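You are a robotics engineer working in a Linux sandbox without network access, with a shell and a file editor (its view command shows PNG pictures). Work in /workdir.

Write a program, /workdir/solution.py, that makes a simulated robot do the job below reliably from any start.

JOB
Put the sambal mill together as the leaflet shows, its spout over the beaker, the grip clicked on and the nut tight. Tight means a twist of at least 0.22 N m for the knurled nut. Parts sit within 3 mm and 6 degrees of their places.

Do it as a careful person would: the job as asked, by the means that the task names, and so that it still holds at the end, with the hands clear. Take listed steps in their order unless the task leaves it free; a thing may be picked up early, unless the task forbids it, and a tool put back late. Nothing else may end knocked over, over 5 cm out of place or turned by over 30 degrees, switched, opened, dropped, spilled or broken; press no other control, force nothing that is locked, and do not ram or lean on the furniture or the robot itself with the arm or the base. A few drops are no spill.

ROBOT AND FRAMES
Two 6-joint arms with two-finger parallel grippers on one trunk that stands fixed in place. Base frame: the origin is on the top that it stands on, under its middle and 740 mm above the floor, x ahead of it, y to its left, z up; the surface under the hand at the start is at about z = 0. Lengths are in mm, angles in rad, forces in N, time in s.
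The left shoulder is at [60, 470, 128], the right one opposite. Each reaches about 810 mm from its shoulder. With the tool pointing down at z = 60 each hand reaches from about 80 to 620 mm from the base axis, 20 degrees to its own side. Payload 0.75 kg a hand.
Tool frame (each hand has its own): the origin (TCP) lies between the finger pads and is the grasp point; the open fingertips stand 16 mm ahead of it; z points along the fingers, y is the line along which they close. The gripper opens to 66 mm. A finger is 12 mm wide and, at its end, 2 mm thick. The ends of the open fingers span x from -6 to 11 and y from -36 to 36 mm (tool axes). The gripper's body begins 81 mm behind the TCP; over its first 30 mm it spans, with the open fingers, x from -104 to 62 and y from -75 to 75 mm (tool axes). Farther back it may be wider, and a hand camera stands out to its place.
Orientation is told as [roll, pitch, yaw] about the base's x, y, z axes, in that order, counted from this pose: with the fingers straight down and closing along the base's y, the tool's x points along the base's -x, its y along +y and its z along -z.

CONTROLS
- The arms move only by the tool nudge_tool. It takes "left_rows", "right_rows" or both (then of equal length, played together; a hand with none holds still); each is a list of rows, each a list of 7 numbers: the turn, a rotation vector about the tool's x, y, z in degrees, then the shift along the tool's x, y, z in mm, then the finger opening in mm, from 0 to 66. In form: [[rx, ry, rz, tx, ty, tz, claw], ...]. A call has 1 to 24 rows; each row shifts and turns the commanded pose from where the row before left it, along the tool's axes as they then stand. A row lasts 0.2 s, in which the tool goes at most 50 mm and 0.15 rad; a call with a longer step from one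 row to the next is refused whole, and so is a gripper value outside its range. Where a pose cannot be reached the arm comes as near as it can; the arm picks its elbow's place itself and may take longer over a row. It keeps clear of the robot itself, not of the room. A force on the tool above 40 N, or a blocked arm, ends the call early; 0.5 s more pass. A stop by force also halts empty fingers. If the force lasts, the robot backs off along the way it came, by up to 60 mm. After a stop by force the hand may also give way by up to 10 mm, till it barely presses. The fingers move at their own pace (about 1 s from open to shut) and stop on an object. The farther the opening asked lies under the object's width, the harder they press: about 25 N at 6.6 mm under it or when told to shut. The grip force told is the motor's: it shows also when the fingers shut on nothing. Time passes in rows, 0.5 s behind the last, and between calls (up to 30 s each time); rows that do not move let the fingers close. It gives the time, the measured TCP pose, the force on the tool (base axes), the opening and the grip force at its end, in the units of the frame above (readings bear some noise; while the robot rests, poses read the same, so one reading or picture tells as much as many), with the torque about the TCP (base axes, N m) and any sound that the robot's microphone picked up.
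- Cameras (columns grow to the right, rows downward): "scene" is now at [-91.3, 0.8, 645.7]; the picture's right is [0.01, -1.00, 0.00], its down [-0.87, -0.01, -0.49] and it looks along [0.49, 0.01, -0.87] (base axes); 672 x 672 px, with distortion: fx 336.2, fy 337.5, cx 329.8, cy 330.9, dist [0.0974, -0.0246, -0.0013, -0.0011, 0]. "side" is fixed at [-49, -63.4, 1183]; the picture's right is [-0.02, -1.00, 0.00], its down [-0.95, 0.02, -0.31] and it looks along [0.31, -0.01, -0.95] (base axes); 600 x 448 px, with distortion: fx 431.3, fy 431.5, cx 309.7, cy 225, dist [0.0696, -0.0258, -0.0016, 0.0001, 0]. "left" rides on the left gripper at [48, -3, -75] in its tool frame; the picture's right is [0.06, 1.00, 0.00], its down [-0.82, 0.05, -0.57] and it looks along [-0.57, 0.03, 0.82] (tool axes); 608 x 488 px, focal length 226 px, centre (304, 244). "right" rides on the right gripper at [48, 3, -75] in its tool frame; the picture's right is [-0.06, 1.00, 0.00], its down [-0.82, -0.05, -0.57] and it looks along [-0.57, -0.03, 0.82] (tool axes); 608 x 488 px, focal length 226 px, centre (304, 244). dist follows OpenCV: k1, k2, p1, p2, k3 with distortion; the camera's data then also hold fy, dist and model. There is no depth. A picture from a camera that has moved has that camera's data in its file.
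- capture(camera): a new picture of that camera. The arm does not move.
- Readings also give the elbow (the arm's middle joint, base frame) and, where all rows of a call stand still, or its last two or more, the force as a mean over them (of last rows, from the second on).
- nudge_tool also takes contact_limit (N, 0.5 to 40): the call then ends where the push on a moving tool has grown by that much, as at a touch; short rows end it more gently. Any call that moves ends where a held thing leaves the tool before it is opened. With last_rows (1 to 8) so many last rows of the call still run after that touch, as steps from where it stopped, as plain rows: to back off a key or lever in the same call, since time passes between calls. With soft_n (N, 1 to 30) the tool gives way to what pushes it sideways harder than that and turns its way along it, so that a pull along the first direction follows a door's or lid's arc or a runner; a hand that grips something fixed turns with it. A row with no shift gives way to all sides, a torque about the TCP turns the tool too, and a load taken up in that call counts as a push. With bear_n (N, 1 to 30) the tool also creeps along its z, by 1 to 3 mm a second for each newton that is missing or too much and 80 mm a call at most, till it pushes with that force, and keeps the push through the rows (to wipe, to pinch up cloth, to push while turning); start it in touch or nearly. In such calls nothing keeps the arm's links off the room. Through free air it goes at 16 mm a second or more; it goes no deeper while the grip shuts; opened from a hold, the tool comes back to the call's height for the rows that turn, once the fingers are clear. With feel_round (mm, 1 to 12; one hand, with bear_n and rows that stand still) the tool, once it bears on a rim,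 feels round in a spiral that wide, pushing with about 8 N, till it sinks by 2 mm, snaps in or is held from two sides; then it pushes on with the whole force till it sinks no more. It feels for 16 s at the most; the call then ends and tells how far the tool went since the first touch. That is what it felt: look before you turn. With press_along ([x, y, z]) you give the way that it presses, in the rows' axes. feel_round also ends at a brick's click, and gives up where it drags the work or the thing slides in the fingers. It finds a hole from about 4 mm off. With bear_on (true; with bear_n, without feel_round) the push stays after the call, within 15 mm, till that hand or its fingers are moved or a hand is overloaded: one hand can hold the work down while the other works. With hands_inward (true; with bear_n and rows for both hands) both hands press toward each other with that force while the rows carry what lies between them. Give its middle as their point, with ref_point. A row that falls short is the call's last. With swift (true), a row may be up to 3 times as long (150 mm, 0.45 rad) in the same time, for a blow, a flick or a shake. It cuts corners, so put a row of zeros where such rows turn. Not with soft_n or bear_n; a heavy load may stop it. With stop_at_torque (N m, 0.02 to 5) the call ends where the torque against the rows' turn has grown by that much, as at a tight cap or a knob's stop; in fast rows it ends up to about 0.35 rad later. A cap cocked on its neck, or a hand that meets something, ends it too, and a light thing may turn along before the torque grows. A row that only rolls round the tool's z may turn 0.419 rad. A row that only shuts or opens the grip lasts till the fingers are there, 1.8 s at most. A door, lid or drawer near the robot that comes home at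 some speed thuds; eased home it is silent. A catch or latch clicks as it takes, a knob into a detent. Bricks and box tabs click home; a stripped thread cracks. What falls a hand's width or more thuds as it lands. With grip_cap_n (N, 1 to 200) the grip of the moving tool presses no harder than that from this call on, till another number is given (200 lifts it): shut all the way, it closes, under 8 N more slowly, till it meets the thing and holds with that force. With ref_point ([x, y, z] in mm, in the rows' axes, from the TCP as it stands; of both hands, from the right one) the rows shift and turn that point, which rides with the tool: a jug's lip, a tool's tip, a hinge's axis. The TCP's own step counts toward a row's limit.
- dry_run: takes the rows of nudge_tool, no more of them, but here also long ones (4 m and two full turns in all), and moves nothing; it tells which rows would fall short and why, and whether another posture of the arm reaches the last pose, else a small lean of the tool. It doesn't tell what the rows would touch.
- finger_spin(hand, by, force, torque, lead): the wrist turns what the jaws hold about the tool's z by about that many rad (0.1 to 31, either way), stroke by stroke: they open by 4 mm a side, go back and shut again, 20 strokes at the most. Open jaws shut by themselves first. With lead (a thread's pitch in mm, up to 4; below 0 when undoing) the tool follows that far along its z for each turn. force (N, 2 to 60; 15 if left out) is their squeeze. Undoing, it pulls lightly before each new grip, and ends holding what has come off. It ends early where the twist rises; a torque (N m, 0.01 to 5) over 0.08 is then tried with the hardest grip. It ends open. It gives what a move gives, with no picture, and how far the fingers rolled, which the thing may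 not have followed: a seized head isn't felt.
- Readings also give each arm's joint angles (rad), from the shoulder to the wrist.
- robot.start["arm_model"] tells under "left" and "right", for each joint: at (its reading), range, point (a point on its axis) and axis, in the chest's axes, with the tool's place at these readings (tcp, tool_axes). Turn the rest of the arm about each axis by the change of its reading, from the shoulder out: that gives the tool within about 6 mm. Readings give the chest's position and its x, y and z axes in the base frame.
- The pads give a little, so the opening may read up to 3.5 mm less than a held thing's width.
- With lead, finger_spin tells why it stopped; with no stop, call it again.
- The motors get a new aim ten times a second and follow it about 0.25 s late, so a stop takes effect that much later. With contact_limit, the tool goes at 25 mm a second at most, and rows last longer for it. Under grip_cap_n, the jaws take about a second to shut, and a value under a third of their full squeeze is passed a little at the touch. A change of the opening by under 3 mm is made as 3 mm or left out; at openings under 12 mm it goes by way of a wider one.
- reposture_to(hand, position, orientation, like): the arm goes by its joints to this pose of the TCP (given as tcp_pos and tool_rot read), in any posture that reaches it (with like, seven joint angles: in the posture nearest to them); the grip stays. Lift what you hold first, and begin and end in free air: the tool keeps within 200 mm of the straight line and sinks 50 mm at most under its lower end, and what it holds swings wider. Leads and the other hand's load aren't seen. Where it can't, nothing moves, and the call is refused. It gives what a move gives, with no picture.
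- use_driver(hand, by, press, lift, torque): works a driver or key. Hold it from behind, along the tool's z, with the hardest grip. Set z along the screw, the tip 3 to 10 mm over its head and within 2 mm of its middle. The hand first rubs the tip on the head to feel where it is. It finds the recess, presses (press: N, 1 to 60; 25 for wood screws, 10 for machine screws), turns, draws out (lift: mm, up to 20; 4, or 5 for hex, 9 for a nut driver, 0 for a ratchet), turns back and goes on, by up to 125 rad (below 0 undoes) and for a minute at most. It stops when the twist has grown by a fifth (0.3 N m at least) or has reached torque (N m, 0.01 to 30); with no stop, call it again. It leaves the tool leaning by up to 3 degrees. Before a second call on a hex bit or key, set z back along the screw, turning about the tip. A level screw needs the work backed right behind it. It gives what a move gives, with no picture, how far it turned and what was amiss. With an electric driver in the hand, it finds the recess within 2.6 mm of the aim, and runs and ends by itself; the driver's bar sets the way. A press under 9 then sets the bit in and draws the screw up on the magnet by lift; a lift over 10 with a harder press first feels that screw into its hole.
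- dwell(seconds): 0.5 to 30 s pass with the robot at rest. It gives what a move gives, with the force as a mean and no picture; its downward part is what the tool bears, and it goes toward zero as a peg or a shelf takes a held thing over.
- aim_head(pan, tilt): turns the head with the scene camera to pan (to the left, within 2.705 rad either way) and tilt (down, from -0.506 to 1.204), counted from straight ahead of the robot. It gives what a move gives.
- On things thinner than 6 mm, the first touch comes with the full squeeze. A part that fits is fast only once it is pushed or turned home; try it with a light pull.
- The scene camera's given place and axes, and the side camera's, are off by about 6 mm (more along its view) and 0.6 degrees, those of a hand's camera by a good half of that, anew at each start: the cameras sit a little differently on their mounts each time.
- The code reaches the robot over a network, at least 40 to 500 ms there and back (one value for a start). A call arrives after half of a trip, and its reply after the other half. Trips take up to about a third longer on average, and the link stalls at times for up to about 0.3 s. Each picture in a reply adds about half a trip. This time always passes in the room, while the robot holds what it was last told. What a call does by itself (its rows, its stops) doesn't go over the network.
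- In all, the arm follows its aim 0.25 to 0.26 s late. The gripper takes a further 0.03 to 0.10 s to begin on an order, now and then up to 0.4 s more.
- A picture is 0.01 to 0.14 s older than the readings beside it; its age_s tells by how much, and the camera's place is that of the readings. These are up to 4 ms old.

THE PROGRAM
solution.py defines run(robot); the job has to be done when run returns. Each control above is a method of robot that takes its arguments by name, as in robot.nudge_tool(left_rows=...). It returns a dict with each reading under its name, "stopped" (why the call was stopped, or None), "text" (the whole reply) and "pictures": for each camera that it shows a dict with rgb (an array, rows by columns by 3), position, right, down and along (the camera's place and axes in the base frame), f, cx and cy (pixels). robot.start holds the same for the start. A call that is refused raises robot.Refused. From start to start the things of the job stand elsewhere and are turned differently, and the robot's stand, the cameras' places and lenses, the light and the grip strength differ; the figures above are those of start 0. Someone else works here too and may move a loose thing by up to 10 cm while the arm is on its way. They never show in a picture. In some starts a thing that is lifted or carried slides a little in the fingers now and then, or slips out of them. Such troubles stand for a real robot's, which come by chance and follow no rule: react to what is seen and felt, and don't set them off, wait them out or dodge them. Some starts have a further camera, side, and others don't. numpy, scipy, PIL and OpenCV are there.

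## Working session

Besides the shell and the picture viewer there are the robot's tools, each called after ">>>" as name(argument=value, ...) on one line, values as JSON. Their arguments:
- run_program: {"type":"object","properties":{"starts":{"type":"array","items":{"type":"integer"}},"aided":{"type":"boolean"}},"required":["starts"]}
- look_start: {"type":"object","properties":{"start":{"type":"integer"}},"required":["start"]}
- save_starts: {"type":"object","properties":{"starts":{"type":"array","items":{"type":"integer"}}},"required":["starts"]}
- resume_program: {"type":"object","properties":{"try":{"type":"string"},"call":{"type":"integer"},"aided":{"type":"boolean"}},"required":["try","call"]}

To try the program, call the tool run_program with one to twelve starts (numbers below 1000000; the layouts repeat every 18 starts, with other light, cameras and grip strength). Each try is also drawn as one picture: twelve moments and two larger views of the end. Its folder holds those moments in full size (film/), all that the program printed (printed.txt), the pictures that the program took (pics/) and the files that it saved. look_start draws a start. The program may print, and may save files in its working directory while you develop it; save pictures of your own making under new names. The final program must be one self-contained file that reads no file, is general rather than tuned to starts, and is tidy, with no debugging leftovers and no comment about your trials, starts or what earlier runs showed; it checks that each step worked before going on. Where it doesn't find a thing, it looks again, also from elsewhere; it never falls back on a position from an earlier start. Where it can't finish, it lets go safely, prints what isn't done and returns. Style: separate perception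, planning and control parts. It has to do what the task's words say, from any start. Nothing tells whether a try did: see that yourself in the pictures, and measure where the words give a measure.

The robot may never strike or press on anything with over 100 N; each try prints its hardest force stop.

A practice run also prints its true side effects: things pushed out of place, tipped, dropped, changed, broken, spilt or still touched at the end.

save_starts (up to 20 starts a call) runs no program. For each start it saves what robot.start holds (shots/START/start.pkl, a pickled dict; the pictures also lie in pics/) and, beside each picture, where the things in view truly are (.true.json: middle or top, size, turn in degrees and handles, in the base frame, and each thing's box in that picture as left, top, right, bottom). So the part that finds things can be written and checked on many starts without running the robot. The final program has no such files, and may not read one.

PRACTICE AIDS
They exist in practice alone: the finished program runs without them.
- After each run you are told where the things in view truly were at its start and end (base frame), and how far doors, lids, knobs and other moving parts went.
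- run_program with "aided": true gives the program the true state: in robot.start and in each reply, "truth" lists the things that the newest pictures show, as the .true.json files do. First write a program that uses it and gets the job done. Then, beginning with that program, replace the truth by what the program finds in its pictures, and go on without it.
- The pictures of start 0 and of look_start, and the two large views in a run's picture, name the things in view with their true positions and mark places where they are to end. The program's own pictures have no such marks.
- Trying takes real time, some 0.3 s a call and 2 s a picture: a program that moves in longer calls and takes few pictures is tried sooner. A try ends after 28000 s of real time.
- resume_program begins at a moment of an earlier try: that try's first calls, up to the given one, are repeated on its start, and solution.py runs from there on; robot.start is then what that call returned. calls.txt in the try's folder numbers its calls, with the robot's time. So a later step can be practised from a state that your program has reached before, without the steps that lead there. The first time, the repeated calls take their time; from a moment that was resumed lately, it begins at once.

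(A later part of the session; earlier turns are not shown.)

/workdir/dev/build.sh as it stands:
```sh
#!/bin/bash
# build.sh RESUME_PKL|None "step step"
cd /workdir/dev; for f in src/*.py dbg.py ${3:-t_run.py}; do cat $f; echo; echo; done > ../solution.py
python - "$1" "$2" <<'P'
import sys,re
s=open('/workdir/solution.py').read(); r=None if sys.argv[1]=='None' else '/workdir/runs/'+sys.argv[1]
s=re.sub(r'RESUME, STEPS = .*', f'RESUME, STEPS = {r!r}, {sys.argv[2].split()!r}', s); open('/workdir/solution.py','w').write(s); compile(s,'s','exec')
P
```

```bash
cd /workdir/dev/src; cat k_arm*; cat ../dbg.py ../t_run.py ../t_drop.py
```

```text
# ======================================================================================================
# Control: one arm
# ======================================================================================================

FRICTION = np.array([0.4, 0.5, 0.5, 0.45, 0.25, 0.45])  # degrees by which each joint trails its command
STIFFNESS = np.array([43.0, 265.0, 227.0, 10.0, 37.0, 10.4])  # N m per rad


class Load(NamedTuple):
    """A part in the fingers, its pose in the hand's frame and the hold with which it was taken."""
    name: str
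    pose: np.ndarray
    hold: Hold


def in_rows(start, end):
    """Poses up to end, so close together that a row can take each step."""
    step = step_between(start, end)
    count = int(max(np.linalg.norm(step[:3]) / 49, np.linalg.norm(step[3:]) / 8.4)) + 1
    return [stepped(start, step * row / count) for row in range(1, count)] + [end]


class Arm:
    """One arm with its gripper and camera. Poses are true ones, save for reading and command."""

    def __init__(self, robot, side, world):
        self.robot, self.side, self.world = robot, side, world
        self._note(robot.start)
        self.command, self.claw = self.reading, 66.0
        self.sag = np.array([0.0, 0.14, -0.45, 0.0, 0.15, 0.0])
        self.told_mount = inverse(self.reading) @ View(robot.start['pictures'][side]).pose
        self.mounts = [(0.5, self.told_mount), fit_mount(robot.start['pictures'][side], self.told_mount, self.width)]
        self.view, self.load = None, None
        self.free_push, self.lost, self.unsure, self.clicked = 3.5, 0.0, False, False

    def _note(self, reply):
        self.reply = reply
        axes = Rotation.from_euler('xyz', self.read('tool_rot')).as_matrix() @ TOOL_DOWN
        self.reading = frame(self.read('tcp_pos'), axes)

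    def read(self, name):
        return self.reply[f'{self.side}_{name}']

    @property
    def width(self):
        return self.read('gripper_width')

    @property
    def mount(self):
        """The camera's pose on the hand, by the best fit of the fingers in its pictures."""
        return max(self.mounts, key=lambda entry: entry[0])[1]

    @property
    def offsets(self):
        return self.world.calibration.offsets(self.side)

    @property
    def joints(self):
        return joints_for(self.side, self.reading) + self.offsets

    @property
    def pose(self):
        return tool_pose(self.side, self.joints)

    def carried(self):
        """(shape, pose) of what the hand holds."""
        return [(SHAPES[self.load.name], self.pose @ self.load.pose)] if self.load else []

    def as_read(self, pose):
        return tool_pose(self.side, joints_for(self.side, pose) - self.offsets)

    def send(self, commands):
        """Runs a row for each commanded pose; tells whether they all ran."""
        commands = [pose for a, b in zip([self.command] + commands, commands) for pose in in_rows(a, b)]
        for first in range(0, len(commands), 24):
            poses = [self.command] + commands[first:first + 24]
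            steps = [inverse(a) @ b for a, b in zip(poses, poses[1:])]
            rows = [[round(float(value), 5) for value in (*rotvec(step[:3, :3]), *step[:3, 3], self.claw)]
                    for step in steps]
            self._note(self.robot.nudge_tool(**{f'{self.side}_rows': rows}))
            short = 'short by' in self.reply['text']
            ran = not (self.reply['stopped'] or (short and np.any(np.array(rows)[:, :6])))
            self.command = poses[-1] if ran else self.reading
            self.unsure |= short
            self.clicked |= bool(re.search('heard:.*(click|snap)', self.reply['text']))
            if self.load and self.width < max(self.load.hold.width - 6, 0.8):
                name, self.load = self.load.name, None
                raise Trouble(f'the {name} has slipped out of the fingers')
            if not ran:
                return False
        return True

    def go(self, *route, step=45.0):
        """Goes by these joint angles, makes up for the joints' friction and learns how they sag."""
        if self.unsure:
            self.anchor()
        change = route[-1] - (route[-2] if len(route) > 1 else self.joints)
        aims = [joints - self.offsets + self.sag for joints in route]
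        last = aims[-1] + FRICTION * np.sign(change) * (np.abs(change) > 0.15)
        stops = [joints_for(self.side, self.command)] + aims[:-1] + [last]
        line = [aim for a, b in zip(stops, stops[1:]) for aim in joint_line(self.side, a, b, step, min(7.5, step / 3))]
        if not self.send([tool_pose(self.side, aim) for aim in line + [last, aims[-1]]]):
            raise Trouble(f'the {self.side} arm was held up')
        miss, self.lost = route[-1] - self.joints, 0.0
        self.sag += 0.6 * np.clip(miss, -1, 1)
        self.unsure |= np.abs(miss).max() > 3 and not self.load
        say('  miss', miss, self.sag, level=2)

    def anchor(self):
        """Commands the present pose outright: after a row has fallen short, the command is not known exactly.
        Close to the robot's body this is refused, and is put off."""
        pose = tool_pose(self.side, joints_for(self.side, self.reading) + self.sag)
        angles = Rotation.from_matrix(pose[:3, :3] @ TOOL_DOWN).as_euler('xyz')
        with suppress(self.robot.Refused):
            self._note(self.robot.reposture_to(hand=self.side, position=pose[:3, 3].tolist(),
                                               orientation=angles.tolist(), like=self.read('joint angles')))
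            self.command, self.unsure = pose, False

    def sweep(self, poses, push=0.0):
        """Runs through closely spaced poses, making up for the joints' friction and pushing down with that many
        newtons; tells whether it got to the end."""
        way = np.array([joints_for(self.side, pose) for pose in poses])
        aims = way - self.offsets + self.sag + FRICTION * np.tanh(np.gradient(way, axis=0) / 0.2)
        return self.send([tool_pose(self.side, aim) for aim in aims + self.bend(FINGERTIPS, push)])

    def reach(self, pose, step=15.0):
        """A short move to a pose, repeated while the hand is still turned amiss."""
        for _ in range(3):
            self.go(joints_for(self.side, pose), step=step)
            if np.linalg.norm(step_between(self.pose, pose)[3:]) < 0.6:
                break

    def glide(self, shift, step=8.0, rest=1):
        """Shifts the command without turning it."""
        shift = self.as_read(shifted(self.pose, shift))[:3, 3] - self.reading[:3, 3]
        count = int(np.ceil(np.linalg.norm(shift) / step)) or 1
        return self.send([shifted(self.command, shift * min(row / count, 1)) for row in range(1, count + rest + 1)])

    def descend(self, point, target, steer=True, push=3.5, stride=8.0):
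        """Lowers a point of the hand to the target, steering it on the way while the joints are in motion.
        It stops where it pushes by that many newtons; gives the height that is left."""
        reach = (target - SHOULDERS[self.side]) * (1, 1, 0)
        out, across = unit(reach), np.cross(UP, unit(reach))
        miss = target - carry(self.pose, point)
        while miss[2] < -0.7 and not self.held_up(push):
            height = -miss[2]
            step = np.clip(height / 3 + self.lost / 3, 2.0 if steer else 3.5, stride)
            shift = -UP * step
            if steer:
                way = np.sign(miss @ across)
                lag = (joints_for(self.side, self.command) - joints_for(self.side, self.reading))[0]
                slack = np.radians(np.clip(0.15 - way * lag, 0.0, 0.5)) * np.linalg.norm(reach)
                shift += out * np.clip(0.9 * miss @ out, -0.45 * step, 0.45 * step)
                shift += across * (0.6 * miss @ across + way * slack) * (abs(miss @ across) > 0.4)
            ran = self.glide(shift, 4.0)
            miss, force = target - carry(self.pose, point), self.read('contact_force')[2]
            say('  down', miss, step, self.read('contact_force'), level=2)
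            if height + miss[2] > 0.7 * step:
                self.free_push, self.lost = np.clip(force, 2.0, 5.0), 0.0
            else:
                self.lost += step - height - miss[2]
            if not ran:
                break
        return max(-miss[2], 0.0)

    def bend(self, point, force):
        """By how much each joint must be commanded beyond its angle for a point of the hand to push down so hard."""
        joints = self.joints
        heights = [carry(tool_pose(self.side, joints + step), point)[2] for step in np.eye(6) * 0.01]
        levers = np.degrees((np.array(heights) - carry(self.pose, point)[2]) / 0.01) / 1000
        return -np.degrees(force * levers / STIFFNESS)

    def press(self, point, force):
        """Adds that many newtons to the downward push of a point of the hand."""
        start = joints_for(self.side, self.command)
        aims = joint_line(self.side, start, start + self.bend(point, force), 5.0, 2.0)
        return self.send([tool_pose(self.side, aim) for aim in aims])

    def held_up(self, push):
        return self.lost > 12 + 1.7 * push or (self.lost > 3 and self.read('contact_force')[2] > self.free_push + push)

    def ease_off(self):
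        """Takes back the push with which a descent has ended."""
        if self.lost > 1:
            self.glide(UP * self.lost)
        self.lost = 0.0

    def rise(self, height, step=12.0):
        """Lifts the hand straight up by about that much, or as far as the arm reaches."""
        top, self.lost = self.pose[2, 3] + height, 0.0
        for _ in range(4):
            lift = top - self.pose[2, 3]
            while lift > 4 and joint_room(joints_for(self.side, shifted(self.pose, UP * lift))) < -8:
                lift -= 4
            if lift <= 4:
                break
            self.glide(UP * lift, step)

    def wiggle(self, point, radius, twist):
        """Circles a point of the hand ever wider and twists the hand about it, keeping the push."""
        start, height = self.command, self.pose[2, 3]
        pivot = carry(start, point)
        commands = []
        for row in range(1, 24):
            swell = min(1.0, 0.5 + row / 32)
            shift = turn('z', row * 52) @ (radius * swell, 0, 0)
            commands.append(frame(pivot + shift, turn('z', twist * swell * np.sin(row * 0.62))) @ shifted(start, -pivot))
        self.send(commands + [start])
        self.lost = max(self.lost - height + self.pose[2, 3], 0.0)

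    def grip(self, opening):
        self.claw = opening
        self.send([self.command] * 3)

    def look(self):
        """A picture of the hand's camera, placed truly and with the fingers masked."""
        picture = self.robot.capture(camera=self.side)['pictures'][self.side]
        view = View(picture)
        self.reading = view.pose @ inverse(self.told_mount)
        if len(self.mounts) < 6:
            self.mounts.append(fit_mount(picture, self.told_mount, self.width))
        view.pose = self.pose @ self.mount
        mask_fingers(view, self.pose, self.width)
        self.view = view
        return view
import pickle, glob, os, time, traceback
from PIL import Image, ImageDraw
np.set_printoptions(suppress=True, precision=2, linewidth=200)
STATE = {'calls': 0, 'rec': None, 'log': None}
def say(*a, level=1):
    t = f"[{STATE['calls']}] " + ' '.join(f'{x:.2f}' if isinstance(x, (float, np.floating)) else ' '.join(str(np.array(x)).split()) if isinstance(x, np.ndarray) or (isinstance(x, list) and x and not isinstance(x[0], tuple)) else str(x) for x in a)
    if STATE['log'] is None: STATE['log'] = open('log.txt', 'w')
    STATE['log'].write(t + '\n'); STATE['log'].flush()
    if level == 0: print(t)
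def show(view, name, pose, others=(), fitted=None):
    os.makedirs('fits', exist_ok=True)
    k = 0
    while os.path.exists(f"fits/{STATE['calls']:04d}_{k}_{name}.pkl"): k += 1
    names = {id(s): n for n, s in SHAPES.items()}
    pickle.dump(dict(pic=STATE.get('pic'), truth=STATE.get('truth'), cam=view.pose, blocked=np.packbits(view.blocked), name=name, pose=pose, fitted=fitted, others=[(names[id(s)], p) for s, p in others if id(s) in names]), open(f"fits/{STATE['calls']:04d}_{k}_{name}.pkl", 'wb'))
class Rec:
    def __init__(s, robot):
        s._r = robot; s.start = robot.start; s.Refused = robot.Refused; s.log = [('start', {}, s._strip(robot.start))]; STATE['rec'] = s
    def _strip(s, r):
        r = dict(r); r['pictures'] = {k: {a: b for a, b in v.items() if a != 'rgb'} for k, v in r.get('pictures', {}).items()}; return r
    def __getattr__(s, n):
        f = getattr(s._r, n)
        def g(**kw):
            r = f(**kw); s.log.append((n, kw, s._strip(r))); STATE['calls'] += 1
            if n == 'capture':
                STATE['pic'] = os.path.abspath(max(glob.glob(f"pics/*_{kw['camera']}.png"), key=lambda f: int(f[5:].split('_')[0]), default='')); STATE['truth'] = r.get('truth')
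            elif r.get('stopped') or 'short' in r['text'] or any(w in r['text'].lower() for w in ('heard',)): say('TEXT', r.get('stopped'), '|', ' / '.join(l for l in r['text'].split('\n') if not l.startswith(('left', 'right', 'chest', 'head ', 'time')))[:400])
            return r
        return g
    def save(s): pickle.dump(s.log, open('log.pkl', 'wb'))
def checkpoint(job, tag):
    w = dict(job.world.__dict__); w['calibration'] = w['calibration'].__dict__; w['furniture'] = [p for _, p in w['furniture'][len(ROBOT_BODY):]]
    def arm(a):
        d = {k: v for k, v in a.__dict__.items() if k not in ('robot', 'world')}; d['reply'] = STATE['rec']._strip(a.reply)
        d['view'] = a.view and {k: v for k, v in a.view.__dict__.items() if k != '_slopes'}; d['load'] = a.load and (*a.load[:2], tuple(a.load[2])); return d
    d = dict(job={k: v for k, v in job.__dict__.items() if k not in ('robot', 'arms', 'world')}, world=w, calls=STATE['calls'], arms={s: arm(a) for s, a in job.arms.items()})
    pickle.dump(d, open(f'ck_{tag}.pkl', 'wb')); say('CHECKPOINT', tag, STATE['calls'], level=STATE.get('quiet', 0))
def restore(robot, path):
    d = pickle.load(open(path, 'rb')); job = Job.__new__(Job); job.handled, job.worked_on, job.tried = set(), set(), []; job.__dict__.update(d['job']); job.robot = robot
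    w = job.world = World(); w.__dict__.update(d['world']); w.calibration = Calibration.__new__(Calibration); w.calibration.__dict__.update(d['world']['calibration'])
    w.furniture = ROBOT_BODY + [(SHAPES['leaflet'], p) for p in w.furniture]; job.arms = {}
    for s, v in d['arms'].items():
        a = Arm.__new__(Arm); a.unsure = a.clicked = False; a.__dict__.update(v); a.mounts = [(1.0, v['mount'])] * 6 if 'mount' in v else a.mounts; a.robot = robot; a.world = w; job.arms[s] = a; a.load = a.load and Load(*a.load[:2], Hold(*a.load[2]))
        if a.view: x = View.__new__(View); x.__dict__.update(a.view); x._slopes = {}; a.view = x
    STATE['calls'] = d['calls']; return job
def post_mortem(job, tag='fail', loud=True):
    import sys
    tb, frames = sys.exc_info()[2], []
    while tb:
        frames.append((tb.tb_frame.f_code.co_name, tb.tb_lineno, {k: v for k, v in tb.tb_frame.f_locals.items() if isinstance(v, (np.ndarray, float, int, str))})); tb = tb.tb_next
    pickle.dump(frames, open(f'pm_{tag}.pkl', 'wb')); STATE['quiet'] = 1; checkpoint(job, tag)
    say(' > '.join(f'{n}:{l}' for n, l, _ in frames[1:]), repr(sys.exc_info()[1]), level=0 if loud else 1); say(traceback.format_exc(), level=2)
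RESUME, STEPS = None, []
def run(robot):
    robot = Rec(robot); STATE['quiet'] = 1; job = None
    try:
        job = restore(robot, RESUME) if RESUME else Job(robot)
        steps = list(job.steps().items()); tags = [n.split()[0] if n.split()[0] != 'fit' else n.split()[-1] for n, _ in steps]
        first = tags.index(STEPS[0]) if STEPS else 0; last = tags.index(STEPS[-1]) if len(STEPS) > 1 else len(tags)
        if RESUME and any(a.load for a in job.arms.values()) or RESUME and '/ck_t' in RESUME and 'tighten' not in RESUME: job.recover()
        done = []
        for tag, (name, step) in list(zip(tags, steps))[first:last + 1]:
            job.persist(step); checkpoint(job, tag); robot.save(); done.append(f"{tag}@{STATE['calls']}")
            if tag == 'find': say('cal', job.world.calibration.state, [step_between(a.told_mount, a.mount) for a in job.arms.values()])
        job.withdraw()
    except Exception:
        post_mortem(job)
    print(' '.join(done)); robot.save()
RESUME, STEPS = None, []
KEYS={'stone':'bed stone','runner':'runner','grip':'crank grip','crank':'crank arm'}
class Dropped(Exception): pass
def run(robot):
    robot = Rec(robot); STATE['quiet'] = 1
    job = Job(robot); job.persist(job.get_bearings); w = job.world; out = []
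    rng = np.random.default_rng(int(abs(robot.start['left_tcp_pos'][0]) * 100))
    def truth(r, name): return [x for x in r.get('truth') or [] if KEYS.get(name, name) in x['name']]
    for name in ['spring', 'spacer', 'runner', 'crank', 'beaker', 'nut', 'hopper', 'stone', 'pan']:
        try:
            job.locate(name)
            if name == 'crank': w.fitted['runner'] = frame(UP * 97)
            move = job.approach(name); arm = job.arms[move.side]
            job.take(arm, name, move.hold); w.fitted.pop('runner', None)
            seat = SEATS[name]; goal = shifted(move.goal, UP * (seat.entry + APPROACH + 6 - move.goal[2, 3])) if move.final else shifted(move.goal, UP * 70)
            k = int(rng.integers(0, 7)); real = robot._r.nudge_tool
            class P:
                Refused = robot.Refused
                def nudge_tool(s, **kw):
                    rows = kw[arm.side + '_rows']
                    for r in rows[k:]: r[6] = min(66, arm.width + 12)
                    return robot.nudge_tool(**kw)
                def __getattr__(s, n): return getattr(robot, n)
            arm.robot = P()
            try: job.travel(arm, goal @ inverse(arm.load.pose))
            finally: arm.robot = robot
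            arm.load = None; arm.grip(66.0); job.lift_clear(arm)
            v = job.head_view(); t = truth(robot.log[-1][2], name)
            out.append(f"{name}:k{k}:" + (f"z{t[0]['centre'][2]:.0f},t{t[0]['tilt']}" if t else '?'))
            if t and t[0]['tilt'] > 15:
                c = np.array(t[0]['centre'])
                for a in job.arms.values():
                    for d in (170, 300):
                        if job.hand_view(a, c, d): say('TIPPIC', name, STATE['pic'], t[0]); show(a.view, name, frame(c))
                job.head_view(); show(v, name, frame(c))
        except (Trouble, robot.Refused) as e:
            out.append(f'{name}:{e}'); w.fitted.pop('runner', None)
            try: job.recover()
            except Exception: pass
        robot.save()
    print(' '.join(out))
```

```bash
cd /workdir/dev/src; sed -n 1,300p m_job*
```

```text
# ======================================================================================================
# Control: the job
# ======================================================================================================

class Seat(NamedTuple):
    """Heights of a part's underside: when it has been put on, when it comes over the spindle's or pin's tip and
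    when it meets what guides it; that guide's name, and the turn after which the part fits again (0: any)."""
    height: float
    entry: float
    tight: float
    guide: str
    period: int = 0


SEATS = {'beaker': Seat(PLATE_TOP, 15, 15, 'base'),
         'pan': Seat(FLANGE_TOP, SPINDLE_TOP, BOSS_TOP, 'base', 360),
         'stone': Seat(74, SPINDLE_TOP, BOSS_TOP, 'base', 90),
         'spacer': Seat(87, SPINDLE_TOP, SPINDLE_TOP, 'spindle'),
         'runner': Seat(97, SPINDLE_TOP, SPINDLE_TOP, 'spindle'),
         'hopper': Seat(112, SPINDLE_TOP, 118, 'runner'),
         'crank': Seat(163.3, SPINDLE_TOP, SPINDLE_TOP - 14, 'spindle', 60),
         'spring': Seat(180.5, SPINDLE_TOP, SPINDLE_TOP, 'spindle'),
         'nut': Seat(207.5, SPINDLE_TOP, SPINDLE_TOP, 'spindle'),
         'grip': Seat(175.0, 198.3, 198.3, 'crank')}
TURNS_WITH = {'crank': 'runner', 'grip': 'crank'}
WEIGHTS = {'base': {'base': 2.0}, 'spindle': {}, 'runner': {'runner': 2.0},
           'crank': {'crank': 2.0, 'base': 0.3, 'spindle': 0.3}}
SPACER_FALL, APPROACH, MILL_RADIUS = 13.0, 26.0, 55.0
NUT_HOME, NUT_PITCH, NUT_PUSH, NUT_TWIST, NUT_DRAG = 198.5, 1.5, 4.0, 0.22, 0.17
GRIP_TOP, CLICK_FORCE = 48.0, 32.0
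PARKED = {'left': frame((290, 480, 320), TOOL_DOWN), 'right': frame((290, -480, 320), TOOL_DOWN)}
SWEEP_SPOTS = ((470, 70), (120, 110), (380, 330), (160, 300))
ATTEMPTS = 10


class Job:
    """Takes the steps of the leaflet."""

    def __init__(self, robot):
        self.robot, self.world, self.head_fix = robot, World(), np.eye(4)
        self.handled, self.worked_on, self.tried = set(), set(), []
        self.arms = {side: Arm(robot, side, self.world) for side in SHOULDERS}

    # ---- getting about -----------------------------------------------------------------------------------

    def obstacles(self, *but):
        return Obstacles(self.world.things(*but), self.world.clutter)

    def travel(self, arm, pose):
        """Takes an arm to a pose by a free way; the other arm is parked first."""
        for other in self.arms.values():
            if other is not arm:
                self.park(other)
        self.route(arm, pose)

    def route(self, arm, pose):
        bulk = Bulk(max(arm.claw, arm.width), load_corners(*arm.load[:2]) if arm.load else None)
        arm.go(*find_route(arm.side, arm.joints, joints_for(arm.side, pose), bulk, self.obstacles()))

    def park(self, arm):
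        if np.linalg.norm(arm.pose[:3, 3] - PARKED[arm.side][:3, 3]) > 50:
            self.route(arm, PARKED[arm.side])

    def lift_clear(self, arm):
        """Lifts the hand straight up till it and its load are off the table or the mill."""
        low = (arm.pose @ arm.load.pose if arm.load else shifted(arm.pose, -UP * 20))[:3, 3]
        on_mill = np.linalg.norm(low[:2] - self.world.base[:2, 3]) < 110 and low[2] > 60
        arm.rise((SPINDLE_TOP + APPROACH if on_mill else HOVER - 20) - low[2], 10.0)

    # ---- looking -----------------------------------------------------------------------------------------

    def head_view(self):
        for arm in self.arms.values():
            self.park(arm)
        view = View(self.robot.capture(camera='scene')['pictures']['scene'])
        view.pose = self.head_fix @ view.pose
        return view

    def hand_view(self, arm, target, distance):
        """A picture of the target from above by this hand's camera, or None where the arm can't get there."""
        choices = viewpoints(arm.side, target, arm.mount, self.obstacles(), distance, 262)
        if not choices:
            return None
        arm.claw = 66.0
        self.travel(arm, tool_pose(arm.side, min(choices, key=lambda joints: np.abs(joints - arm.joints).max())))
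        return arm.look()

    def calibrate(self, arm):
        """Shows the base to the hand's camera from four postures that differ widely."""
        world, visited = self.world, []
        middle = carry(world.base, (-20, 0, 60))
        choices = [joints for distance in (230, 300)
                   for joints in viewpoints(arm.side, middle, arm.mount, self.obstacles(), distance, 262)]
        while world.calibration.count(arm.side) < 4:
            if len(visited) > 8 or not choices:
                raise Trouble(f'the {arm.side} camera does not find the base')
            apart = [min(np.linalg.norm((joints - other) * (3, 3, 3, 1, 2, 0.5)) for other in visited) if visited
                     else -np.abs(joints - arm.joints).max() for joints in choices]
            visited.append(choices[int(np.argmax(apart))])
            self.travel(arm, tool_pose(arm.side, visited[-1]))
            view, rough = arm.look(), world.calibration.count(arm.side) < 2
            doubt = doubt_from_camera(view.pose, world.base, *((10, 2.5) if rough else (4, 1)))
            fit = world.sight_mill(view, world.base, doubt, 70 if rough else 18)
            if fit and fit.length > 400:
                world.calibration.add(arm.side, arm.joints, arm.mount, view, fit)

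    def get_bearings(self):
        """Finds the base and the leaflet, and calibrates both arms and the head camera on the base."""
        head, world = self.head_view(), self.world
        if not world.find_mill(head):
            raise Trouble('the base is not to be seen')
        seen = world.base
        for arm in self.arms.values():
            self.calibrate(arm)
        fit = fit_shape(head, world.mill(), seen, doubt_from_camera(head.pose, world.base, 7, 0.6), ROBOT_BODY,
                        prior=world.base)
        self.head_fix = world.base @ inverse(fit.pose)

    def locate(self, name):
        """Looks for a part from the head, then on the mill if it has been handled, then all over the table."""
        world, view = self.world, self.head_view()
        world.survey(view, [part for part in SEATS if part not in world.fitted], True)
        world.clutter = find_clutter(view, world.things())
        if name in world.loose or (name in self.handled and self.is_on_mill(name)):
            return
        for arm, sign in zip(self.arms.values(), (1, -1)):
            for x, y in SWEEP_SPOTS:
                view = self.hand_view(arm, np.array([x, sign * y, 0.0]), 330)
                if view:
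                    world.survey(view, [name], False)
                if name in world.loose:
                    return
        raise Trouble(f'the {name} is nowhere to be seen')

    def mill_view(self, spot):
        """A picture from above of a point given in the base's frame, and the base's pose as that picture has it."""
        spot = carry(self.world.base, spot)
        for arm in sorted(self.arms.values(), key=lambda arm: np.linalg.norm(SHOULDERS[arm.side] - spot)):
            view = self.hand_view(arm, spot, 170)
            if view:
                return view, self.sight_mill(arm, view).pose
        raise Trouble('neither hand can look at the mill')

    def is_on_mill(self, name):
        """Looks whether a part that was lost has come to lie on the mill, and notes it if so."""
        place = self.places(name)[0]
        view, base = self.mill_view(carry(place, UP * 10))
        if name not in ROUND:
            self.world.fitted[name] = place
            self.world.sight_turn(view, name, base, 180)
            place = self.world.fitted.pop(name)
        return self.note_placed(view, name, base, place)

    def note_placed(self, view, name, base, place):
        """Notes a part as fitted where the picture shows it in its place, or as loose where it is stuck near it."""
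        fit = self.world.sight_fitted(view, name, base, place)
        miss = step_between(place, fit.pose)
        say('PLACED', name, fit.score, miss)
        if fit.score < 0.4:
            return False
        if np.linalg.norm(miss[:2]) < 3.5 and miss[2] < 6 and np.linalg.norm(miss[3:5]) < 7:
            self.world.fitted[name] = standing(*place[:3, 3], yaw_of(fit.pose))
        else:
            self.world.loose[name] = self.world.base @ fit.pose
        return True

    def sight_load(self, arm, view, doubt=(0.7, 0.3, 0.7, 0.7, 1.2, 0.7), needed=True):
        """Fits the part in the fingers anew."""
        name, held, _ = arm.load
        fit = seek_held(view, name, arm.pose, held, doubt, [(self.world.mill(), self.world.base)])
        say('held', name, fit.score, fit.length, step_between(arm.pose @ held, fit.pose))
        show(view, name, fit.pose, self.world.standing_fast())
        if fit.score > (0.3 if needed else 0.5):
            arm.load = arm.load._replace(pose=inverse(arm.pose) @ fit.pose)
        elif needed:
            raise Trouble(f'the {name} does not sit in the fingers as it should')

    def sight_mill(self, arm, view, before=None, guide='spindle'):
        """The mill's fit as this hand sees it from here, building on a fit made close by."""
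        pose = before.pose if before else self.world.base
        doubt = 2 * before.covariance + doubt_from_camera(view.pose, pose, 0.4, 0.1) if before else \
            doubt_from_camera(view.pose, pose, 2.0, 0.5)
        fit = self.world.sight_mill(view, pose, doubt, 3 if before else 8, arm.carried(), **WEIGHTS[guide])
        return fit or Fit(pose, 0.0, 0.0, doubt)

    # ---- taking ------------------------------------------------------------------------------------------

    def places(self, name):
        """Each pose in the base's frame in which the part may be put on."""
        seat, fitted = SEATS[name], self.world.fitted
        place = frame((RING_X * (name == 'beaker'), 0, seat.height))
        if name == 'crank':
            place = standing(0, 0, seat.height, yaw_of(fitted['runner']) + 30)
        if name == 'grip':
            place = frame(carry(fitted['crank'], (CRANK_LENGTH, 0, seat.height - SEATS['crank'].height)))
        return spun(place, range(0, 360, seat.period or 15))

    def approach(self, name):
        """Plans the part's move and looks at it from above, till plan and picture agree."""
        world, seat = self.world, SEATS[name]
        fall = SPACER_FALL * (name == 'spacer')
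        if meets_robot(name, world.base @ self.places(name)[0]):
            raise Trouble(f"the {name}'s place is taken up by the robot's own body")
        for _ in range(3):
            planned, goals = world.loose[name], [(0.0, shifted(world.base @ place, UP * fall)) for place in self.places(name)]
            move = plan_move(name, planned, goals, seat.entry + APPROACH + 6 - seat.height - fall,
                             self.obstacles(name), self.tried)
            say('plan', name, move.side, move.cost, move.final, joints_for(move.side, planned @ move.hold.pose),
                joints_for(move.side, move.goal @ move.hold.pose), move.hold[1:])
            arm = self.arms[move.side]
            arm.claw = move.hold.opening
            self.travel(arm, lookout(arm.side, planned @ move.hold.pose, LOOKS[name][1], self.obstacles()))
            world.sight_loose(arm.look(), name, 25)
            change = step_between(planned, world.loose[name])
            if np.linalg.norm(change[:2]) < 9 and abs(change[5]) < 8:
                break
        return move

    def take(self, arm, name, hold):
        """Grasps a part with this hold and lifts it."""
        world = self.world
        self.route(arm, shifted(world.loose[name] @ hold.pose, UP * 45))
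        arm.reach(shifted(world.loose[name] @ hold.pose, UP * 30))
        world.sight_loose(arm.look(), name, 5)
        pose = world.loose[name]
        self.tried.append(pose @ hold.pose)
        target = carry(pose @ hold.pose, FINGERTIPS)
        if arm.descend(FINGERTIPS, target) > 6:
            raise Trouble(f'something is in the way of the fingers at the {name}')
        arm.ease_off()
        say('at', target - carry(arm.pose, FINGERTIPS), step_between(arm.pose, pose @ hold.pose)[3:])
        held = inverse(arm.pose) @ pose
        held[1, 3] = inverse(hold.pose)[1, 3]
        arm.grip(0.0)
        say('width', arm.width, arm.read('grip_force'))
        if not max(hold.width - 5, 0.8) < arm.width < hold.width + 6:
            raise Trouble(f'the fingers missed the {name}')
        arm.load = Load(name, held, hold)
        self.handled.add(name)
        for either in self.arms.values():
            either.clicked = False
        del world.loose[name]
        away = carry(pose, SHAPES[name].cloud)[:, :2] - world.base[:2, 3]
        overhang = MILL_RADIUS + 12 - np.linalg.norm(away, axis=1).min()
        if 'pan' in world.fitted and 0 < overhang < 25:
            arm.glide(UP * 12)
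            arm.glide(np.r_[unit(away.mean(0)) * (overhang + 4), 0])
        self.lift_clear(arm)
        self.sight_load(arm, arm.look(), (1.5, 0.6, 1.5, 1.5, 2.5, 1.5))

    # ---- placing -----------------------------------------------------------------------------------------

    def bring_over(self, arm, place):
        """Brings the load over its place on the mill and looks at both; gives the mill's fit and the place."""
        name, seat, world, mill = arm.load.name, SEATS[arm.load.name], self.world, None

        def above(base):
            return base @ shifted(place, UP * (seat.entry + APPROACH - place[2, 3])) @ inverse(arm.load.pose)

        shifts = [np.zeros(3)]
        if seat.guide in ('spindle', 'crank'):
            shifts = side_looks(arm.side, arm.view, arm.mount, above(world.base), arm.load,
                                carry(world.base, np.r_[place[:2, 3], seat.entry]), self.obstacles())
        for shift in shifts:
            hand = shifted(above(mill.pose if mill else world.base), shift)
            if joint_room(joints_for(arm.side, hand)) < -4:
                raise Trouble(f'the {name} has turned too far in the fingers')
            if mill is None:
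                self.travel(arm, shifted(hand, UP * 6))
            arm.reach(hand)
            view = arm.look()
            self.sight_load(arm, view)
            if name == 'grip' and mill is None:
                world.sight_turn(view, 'crank', self.sight_mill(arm, view).pose, 10, arm.carried())
                place = frame(self.places(name)[0][:3, 3], place[:3, :3])
            mill = self.sight_mill(arm, view, mill, seat.guide)
        hand = above(mill.pose)
        say('over', step_between(arm.pose, hand))
        if np.linalg.norm(step_between(arm.pose, hand)[3:]) > 1.2:
            arm.reach(hand)
        arm.glide((hand - arm.pose)[:3, 3] * (1, 1, 0))
        return mill, place

    def work_down(self, arm, target, enough, push=3.5):
        """Lowers the load toward the target, wiggling it where it sticks; tells whether it came near enough."""
        origin, keyed = arm.load.pose[:3, 3], bool(SEATS[arm.load.name].period)
        left = arm.descend(origin, target, False, push, 4.0)
        for radius, twist in ((3.5, 5.0), (4.5, 8.0), (5.5, 13.0)):
            say('left', left - enough, arm.read('contact_force'))
            if left < enough:
                break
            arm.wiggle(origin, radius, twist * keyed)
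            left = arm.descend(origin, target, False, push, 4.0)
        return left < enough

    def thread_on(self, arm, place, mill):
        """Brings the load onto what guides it; tells whether it went on."""
        seat = SEATS[arm.load.name]

        def spot(height):
```

```bash
cd /workdir/dev/src; sed -n 300,560p m_job*
```

```text
        def spot(height):
            return carry(mill.pose, np.r_[place[:2, 3], height])

        if seat.entry - seat.tight > APPROACH:
            if arm.descend(arm.load.pose[:3, 3], spot(seat.tight + APPROACH), stride=14.0) > 5:
                return False
            view = arm.look()
            self.sight_load(arm, view)
            mill.covariance = mill.covariance + doubt_from_camera(view.pose, mill.pose, 0.5, 0.1)
            mill.pose = self.sight_mill(arm, view, mill, seat.guide).pose
        arm.descend(arm.load.pose[:3, 3], spot(seat.tight + 0.5))
        say('aimed', step_between(arm.pose @ arm.load.pose, mill.pose @ frame(np.r_[place[:2, 3], seat.tight], place[:3, :3])))
        depth = min(8.0, seat.tight - seat.height)
        return self.work_down(arm, spot(seat.tight - depth - 1), 1 + depth / 2)

    def seat(self, arm, place, mill):
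        """Slides the load down to its place; tells whether it is found to sit there."""
        name, origin, height = arm.load.name, arm.load.pose[:3, 3], mill.pose[2, 3] / 2 + place[2, 3]
        leeway = np.clip((SEATS[name].tight - SEATS[name].height) / 2, 3.5, 7.0)
        bottom = np.r_[carry(arm.pose, origin)[:2], height]
        if name == 'spacer':
            return arm.descend(origin, bottom + UP * (SPACER_FALL + 3), push=8.0, stride=14.0) < 8
        arm.descend(origin, bottom + UP * (16 if name == 'crank' else 4), push=8.0, stride=14.0)
        self.work_down(arm, bottom - UP * 5, 5 + 0.7 * leeway, 3.5 if arm.load.hold.width < 5 else 5.0)
        if name != 'spring':
            self.sight_load(arm, arm.look(), (1.5, 0.5, 1.5, 2, 3, 1.5), False)
        pose = arm.pose @ arm.load.pose
        arm.ease_off()
        say('SEAT', name, pose[2, 3] - height, step_between(mill.pose @ place, pose))
        return pose[2, 3] - height < leeway and (angle_between(pose[:3, 2], UP) < 6 or name not in ('beaker', 'hopper'))

    def let_go(self, arm):
        """Opens the fingers and lifts the hand off."""
        opening, arm.load = arm.load.hold.let_go, None
        arm.grip(opening)
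        self.lift_clear(arm)

    def put(self, arm, goal):
        """Fits the load to the mill and looks whether it has stayed in place."""
        name, world = arm.load.name, self.world
        place = min(self.places(name), key=lambda other: abs(wrap(yaw_of(world.base @ other) - yaw_of(goal))))
        for _ in range(3):
            mill, place = self.bring_over(arm, place)
            if self.thread_on(arm, place, mill) and self.seat(arm, place, mill):
                break
            self.lift_clear(arm)
        else:
            self.tried.append(goal @ arm.load.hold.pose)
            raise Trouble(f'the {name} does not go on')
        place = world.fitted[name] = standing(*place[:3, 3], yaw_of(inverse(mill.pose) @ arm.pose @ arm.load.pose))
        self.let_go(arm)
        for step in (45, 25):
            back = shifted(arm.pose, -unit(arm.pose[:3, 2] * (1, 1, 0)) * step)
            if is_free(arm.side, back, arm.claw, self.obstacles(), 14):
                self.route(arm, back)
                break
        view = arm.look()
        base = self.sight_mill(arm, view).pose
        del world.fitted[name]
        self.note_placed(view, name, base, place)

    def set_down(self, arm, goal):
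        """Puts the load on the table: level where the hand can turn so, else with the hand as it took it."""
        name, held, hold = arm.load
        if not Access(self.obstacles(), HOVER, 3.0).rate(arm.side, goal @ inverse(held), hold.let_go):
            held = inverse(hold.pose)
        self.travel(arm, shifted(goal @ inverse(held), UP * (HOVER - 20)))
        arm.descend(held[:3, 3], goal[:3, 3] + UP * 4, stride=14.0)
        arm.descend(held[:3, 3], goal[:3, 3] - UP * 8, False)
        arm.ease_off()
        self.world.loose[name] = goal
        self.let_go(arm)

    # ---- the steps ---------------------------------------------------------------------------------------

    def fit(self, name):
        """Puts a part on the mill, if need be by way of a handier place on the table."""
        for _ in range(3):
            if name not in self.world.fitted:
                if name in TURNS_WITH:
                    view, base = self.mill_view(UP * SEATS['spring'].height)
                    self.world.sight_turn(view, TURNS_WITH[name], base, 30 if name == 'crank' else 180)
                self.locate(name)
            if name not in self.world.fitted:
                move = self.approach(name)
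                arm = self.arms[move.side]
                self.take(arm, name, move.hold)
                (self.put if move.final else self.set_down)(arm, move.goal)
        if name not in self.world.fitted:
            raise Trouble(f'the {name} does not stay in its place')
        self.tried.clear()

    def work_on(self, name):
        """Where a hand has been at a fitted part before, looks whether it is still there and fits it anew if not."""
        if name in self.worked_on and name in self.world.fitted:
            place = self.world.fitted[name]
            view, base = self.mill_view(carry(place, UP * 10))
            del self.world.fitted[name]
            self.note_placed(view, name, base, place)
        self.fit(name)
        self.worked_on.add(name)

    def idle_stroke(self, arm, poses):
        """The torques that the joints' own friction shows at every second pose of a stroke with open fingers."""
        arm.reach(poses[0])
        torques = []
        for last in range(2, len(poses), 2):
            arm.sweep(poses[last - 2:last + 1])
            torques.append(arm.read('torque')[2])
        arm.sweep(poses[::-1])
        return torques

    def turn_nut(self, arm, poses, idle, push):
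        """One stroke; gives the twist at every second pose. Slipping fingers stray from the nut, which ends it.
        A push is raised as far as is needed to keep the nut down on the thread."""
        arm.reach(poses[0])
        level = arm.pose[2, 3]
        arm.grip(0.0)
        if abs(arm.width - NUT_WIDTH) > 4:
            raise Trouble('the fingers missed the nut')
        offset, twists = step_between(arm.pose, poses[0]), []
        for last, friction in zip(range(2, len(poses), 2), idle):
            ran = arm.sweep(poses[last - 2:last + 1], push)
            twists.append(arm.read('torque')[2] - friction)
            if push and arm.pose[2, 3] > level + 1:
                push = min(push + 2.0, 11.0)
            stray = np.linalg.norm((step_between(arm.pose, poses[last]) - offset)[:2])
            say('  piece', twists[-1], stray, arm.pose[2, 3] - level, push, arm.width, arm.read('contact_force'), level=2)
            hard = np.count_nonzero(np.greater(twists, NUT_DRAG))
            if not ran or hard > 3 or stray > (4.5 if hard else 11):
                break
        arm.grip(NUT_WIDTH + 14)
        if ran and stray < 11:
            arm.sweep(poses[last::-1])
        else:
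            arm.rise(25)
            self.route(arm, shifted(poses[0], UP * 25))
        return twists

    def tighten(self):
        """Screws the nut down and turns on till it has withstood more than the twist asked for in several strokes."""
        self.work_on('nut')
        world = self.world
        stroke = plan_stroke(carry(world.base, UP * SPINDLE_TOP), self.obstacles('nut'))
        arm, height = self.arms[stroke.side], world.fitted['nut'][2, 3]
        poses = stroke.poses(carry(world.base, UP * (height + 40)))
        arm.claw = NUT_WIDTH + 14
        self.travel(arm, poses[len(poses) // 2])
        base = self.sight_mill(arm, arm.look()).pose
        poses = stroke.poses(carry(base, UP * (height + 25)))
        self.route(arm, poses[0])
        idle, peaks = np.mean([self.idle_stroke(arm, poses) for _ in range(2)], 0), []
        say('idle', idle)
        for _ in range(int(1.5 * (SEATS['nut'].height - NUT_HOME) / NUT_PITCH * 360 / (15 * len(idle))) + 14):
            starting = height > SEATS['nut'].height - 1.5 * NUT_PITCH
            twists = self.turn_nut(arm, stroke.poses(carry(base, UP * height)), idle, NUT_PUSH * starting)
            say('stroke', height, np.array(twists))
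            height = max(height - NUT_PITCH * 15 / 360 * np.count_nonzero(np.less(twists, NUT_TWIST)), NUT_HOME)
            world.fitted['nut'] = frame(UP * height)
            peaks = peaks + [max(twists)] if twists[-1] > NUT_DRAG or len(twists) < len(idle) else []
            if np.count_nonzero(np.greater(peaks, NUT_TWIST + 0.07)) > 4 or len(peaks) > 11:
                break
        self.lift_clear(arm)
        say('TWIST', np.array(peaks), level=0)
        if np.count_nonzero(np.greater(peaks, NUT_TWIST + 0.02)) < 2:
            raise Trouble('the nut does not get tight')
        if height > NUT_HOME + 2.5:
            raise Trouble('the nut has jammed above its place')

    def click_on(self):
        """Presses on the grip with shut fingers, ever harder, till it is heard to click."""
        self.work_on('grip')
        world, place = self.world, self.world.fitted['grip']
        if any(arm.clicked for arm in self.arms.values()):
            return
        top = carry(world.base @ place, UP * GRIP_TOP)
        side, pose = plan_press(top, self.obstacles())
        arm, tips = self.arms[side], carry(inverse(pose), top)
        arm.claw = 66.0
        self.travel(arm, shifted(pose, UP * 45))
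        arm.reach(shifted(pose, UP * 30))
        view = arm.look()
        base = self.sight_mill(arm, view, guide='crank').pose
        fit = world.sight_fitted(view, 'grip', base, place)
        top = carry(base @ (fit.pose if fit.score > 0.4 else place), UP * GRIP_TOP)
        arm.grip(0.0)
        arm.descend(tips, top + UP * 2)
        arm.descend(tips, top - UP * 12, False)
        force = 0.0
        while force < CLICK_FORCE and not arm.clicked and carry(arm.pose, tips)[2] > top[2] - 14:
            force += 4.0
            ran = arm.press(tips, 4.0)
            say('press', force, arm.read('contact_force'), carry(arm.pose, tips) - top, arm.clicked)
            if not ran:
                force = 0.0
                break
        arm.press(tips, -force)
        arm.rise(40)
        if not arm.clicked:
            raise Trouble('the grip has not clicked')

    def recover(self):
        """Puts down what the hands hold and lifts them clear."""
        for arm in self.arms.values():
            if not arm.load and arm.claw < arm.width + 3:
                arm.grip(min(arm.width + 14, 66.0))
            self.lift_clear(arm)
            if arm.load:
                self.set_down(arm, resting_place(arm.side, arm.load, self.obstacles(), arm.pose[:2, 3]))

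    def persist(self, step):
        """Takes a step, starting over where it does not work out."""
        for attempt in range(ATTEMPTS):
            try:
                if attempt:
                    self.recover()
                return step()
            except (Trouble, self.robot.Refused) as trouble:
                say('TROUBLE', trouble, level=0)
                post_mortem(self, f't{STATE["calls"]}', False)  # DEV
                last = trouble
        raise Trouble(last)

    def withdraw(self):
        """Lets go of everything, as gently as can be, and parks both arms."""
        for step in (self.recover, *(partial(self.retire, arm) for arm in self.arms.values())):
            try:
                step()
            except (Trouble, self.robot.Refused) as trouble:
                print(f'While withdrawing: {trouble}.')

    def retire(self, arm):
        if arm.load:
            self.let_go(arm)
        self.park(arm)

    def steps(self):
        """The leaflet's steps in their order, by name."""
        steps = {'find the base': self.get_bearings}
        for name in SEATS:
            steps[f'fit the {name}'] = partial(self.fit, name)
            if name == 'nut':
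                steps['tighten the nut'] = self.tighten
        return {**steps, 'click the grip on': self.click_on}


def run(robot):
    job = Job(robot)
    left = job.steps()
    try:
        for name, step in list(left.items()):
            job.persist(step)
            del left[name]
        print('The mill is put together.')
    except Trouble as trouble:
        print(f'Stopped because {trouble}. Not done: {", ".join(left)}.')
    job.withdraw()
```

```bash
cd /workdir; cp -r dev/src dev/src_ctx9a; dev/build.sh None ""; df -h /workdir | tail -1; du -sh runs
```

```text
/dev/vda        252G  4.6G   77G   6% /
3.1G	runs
```

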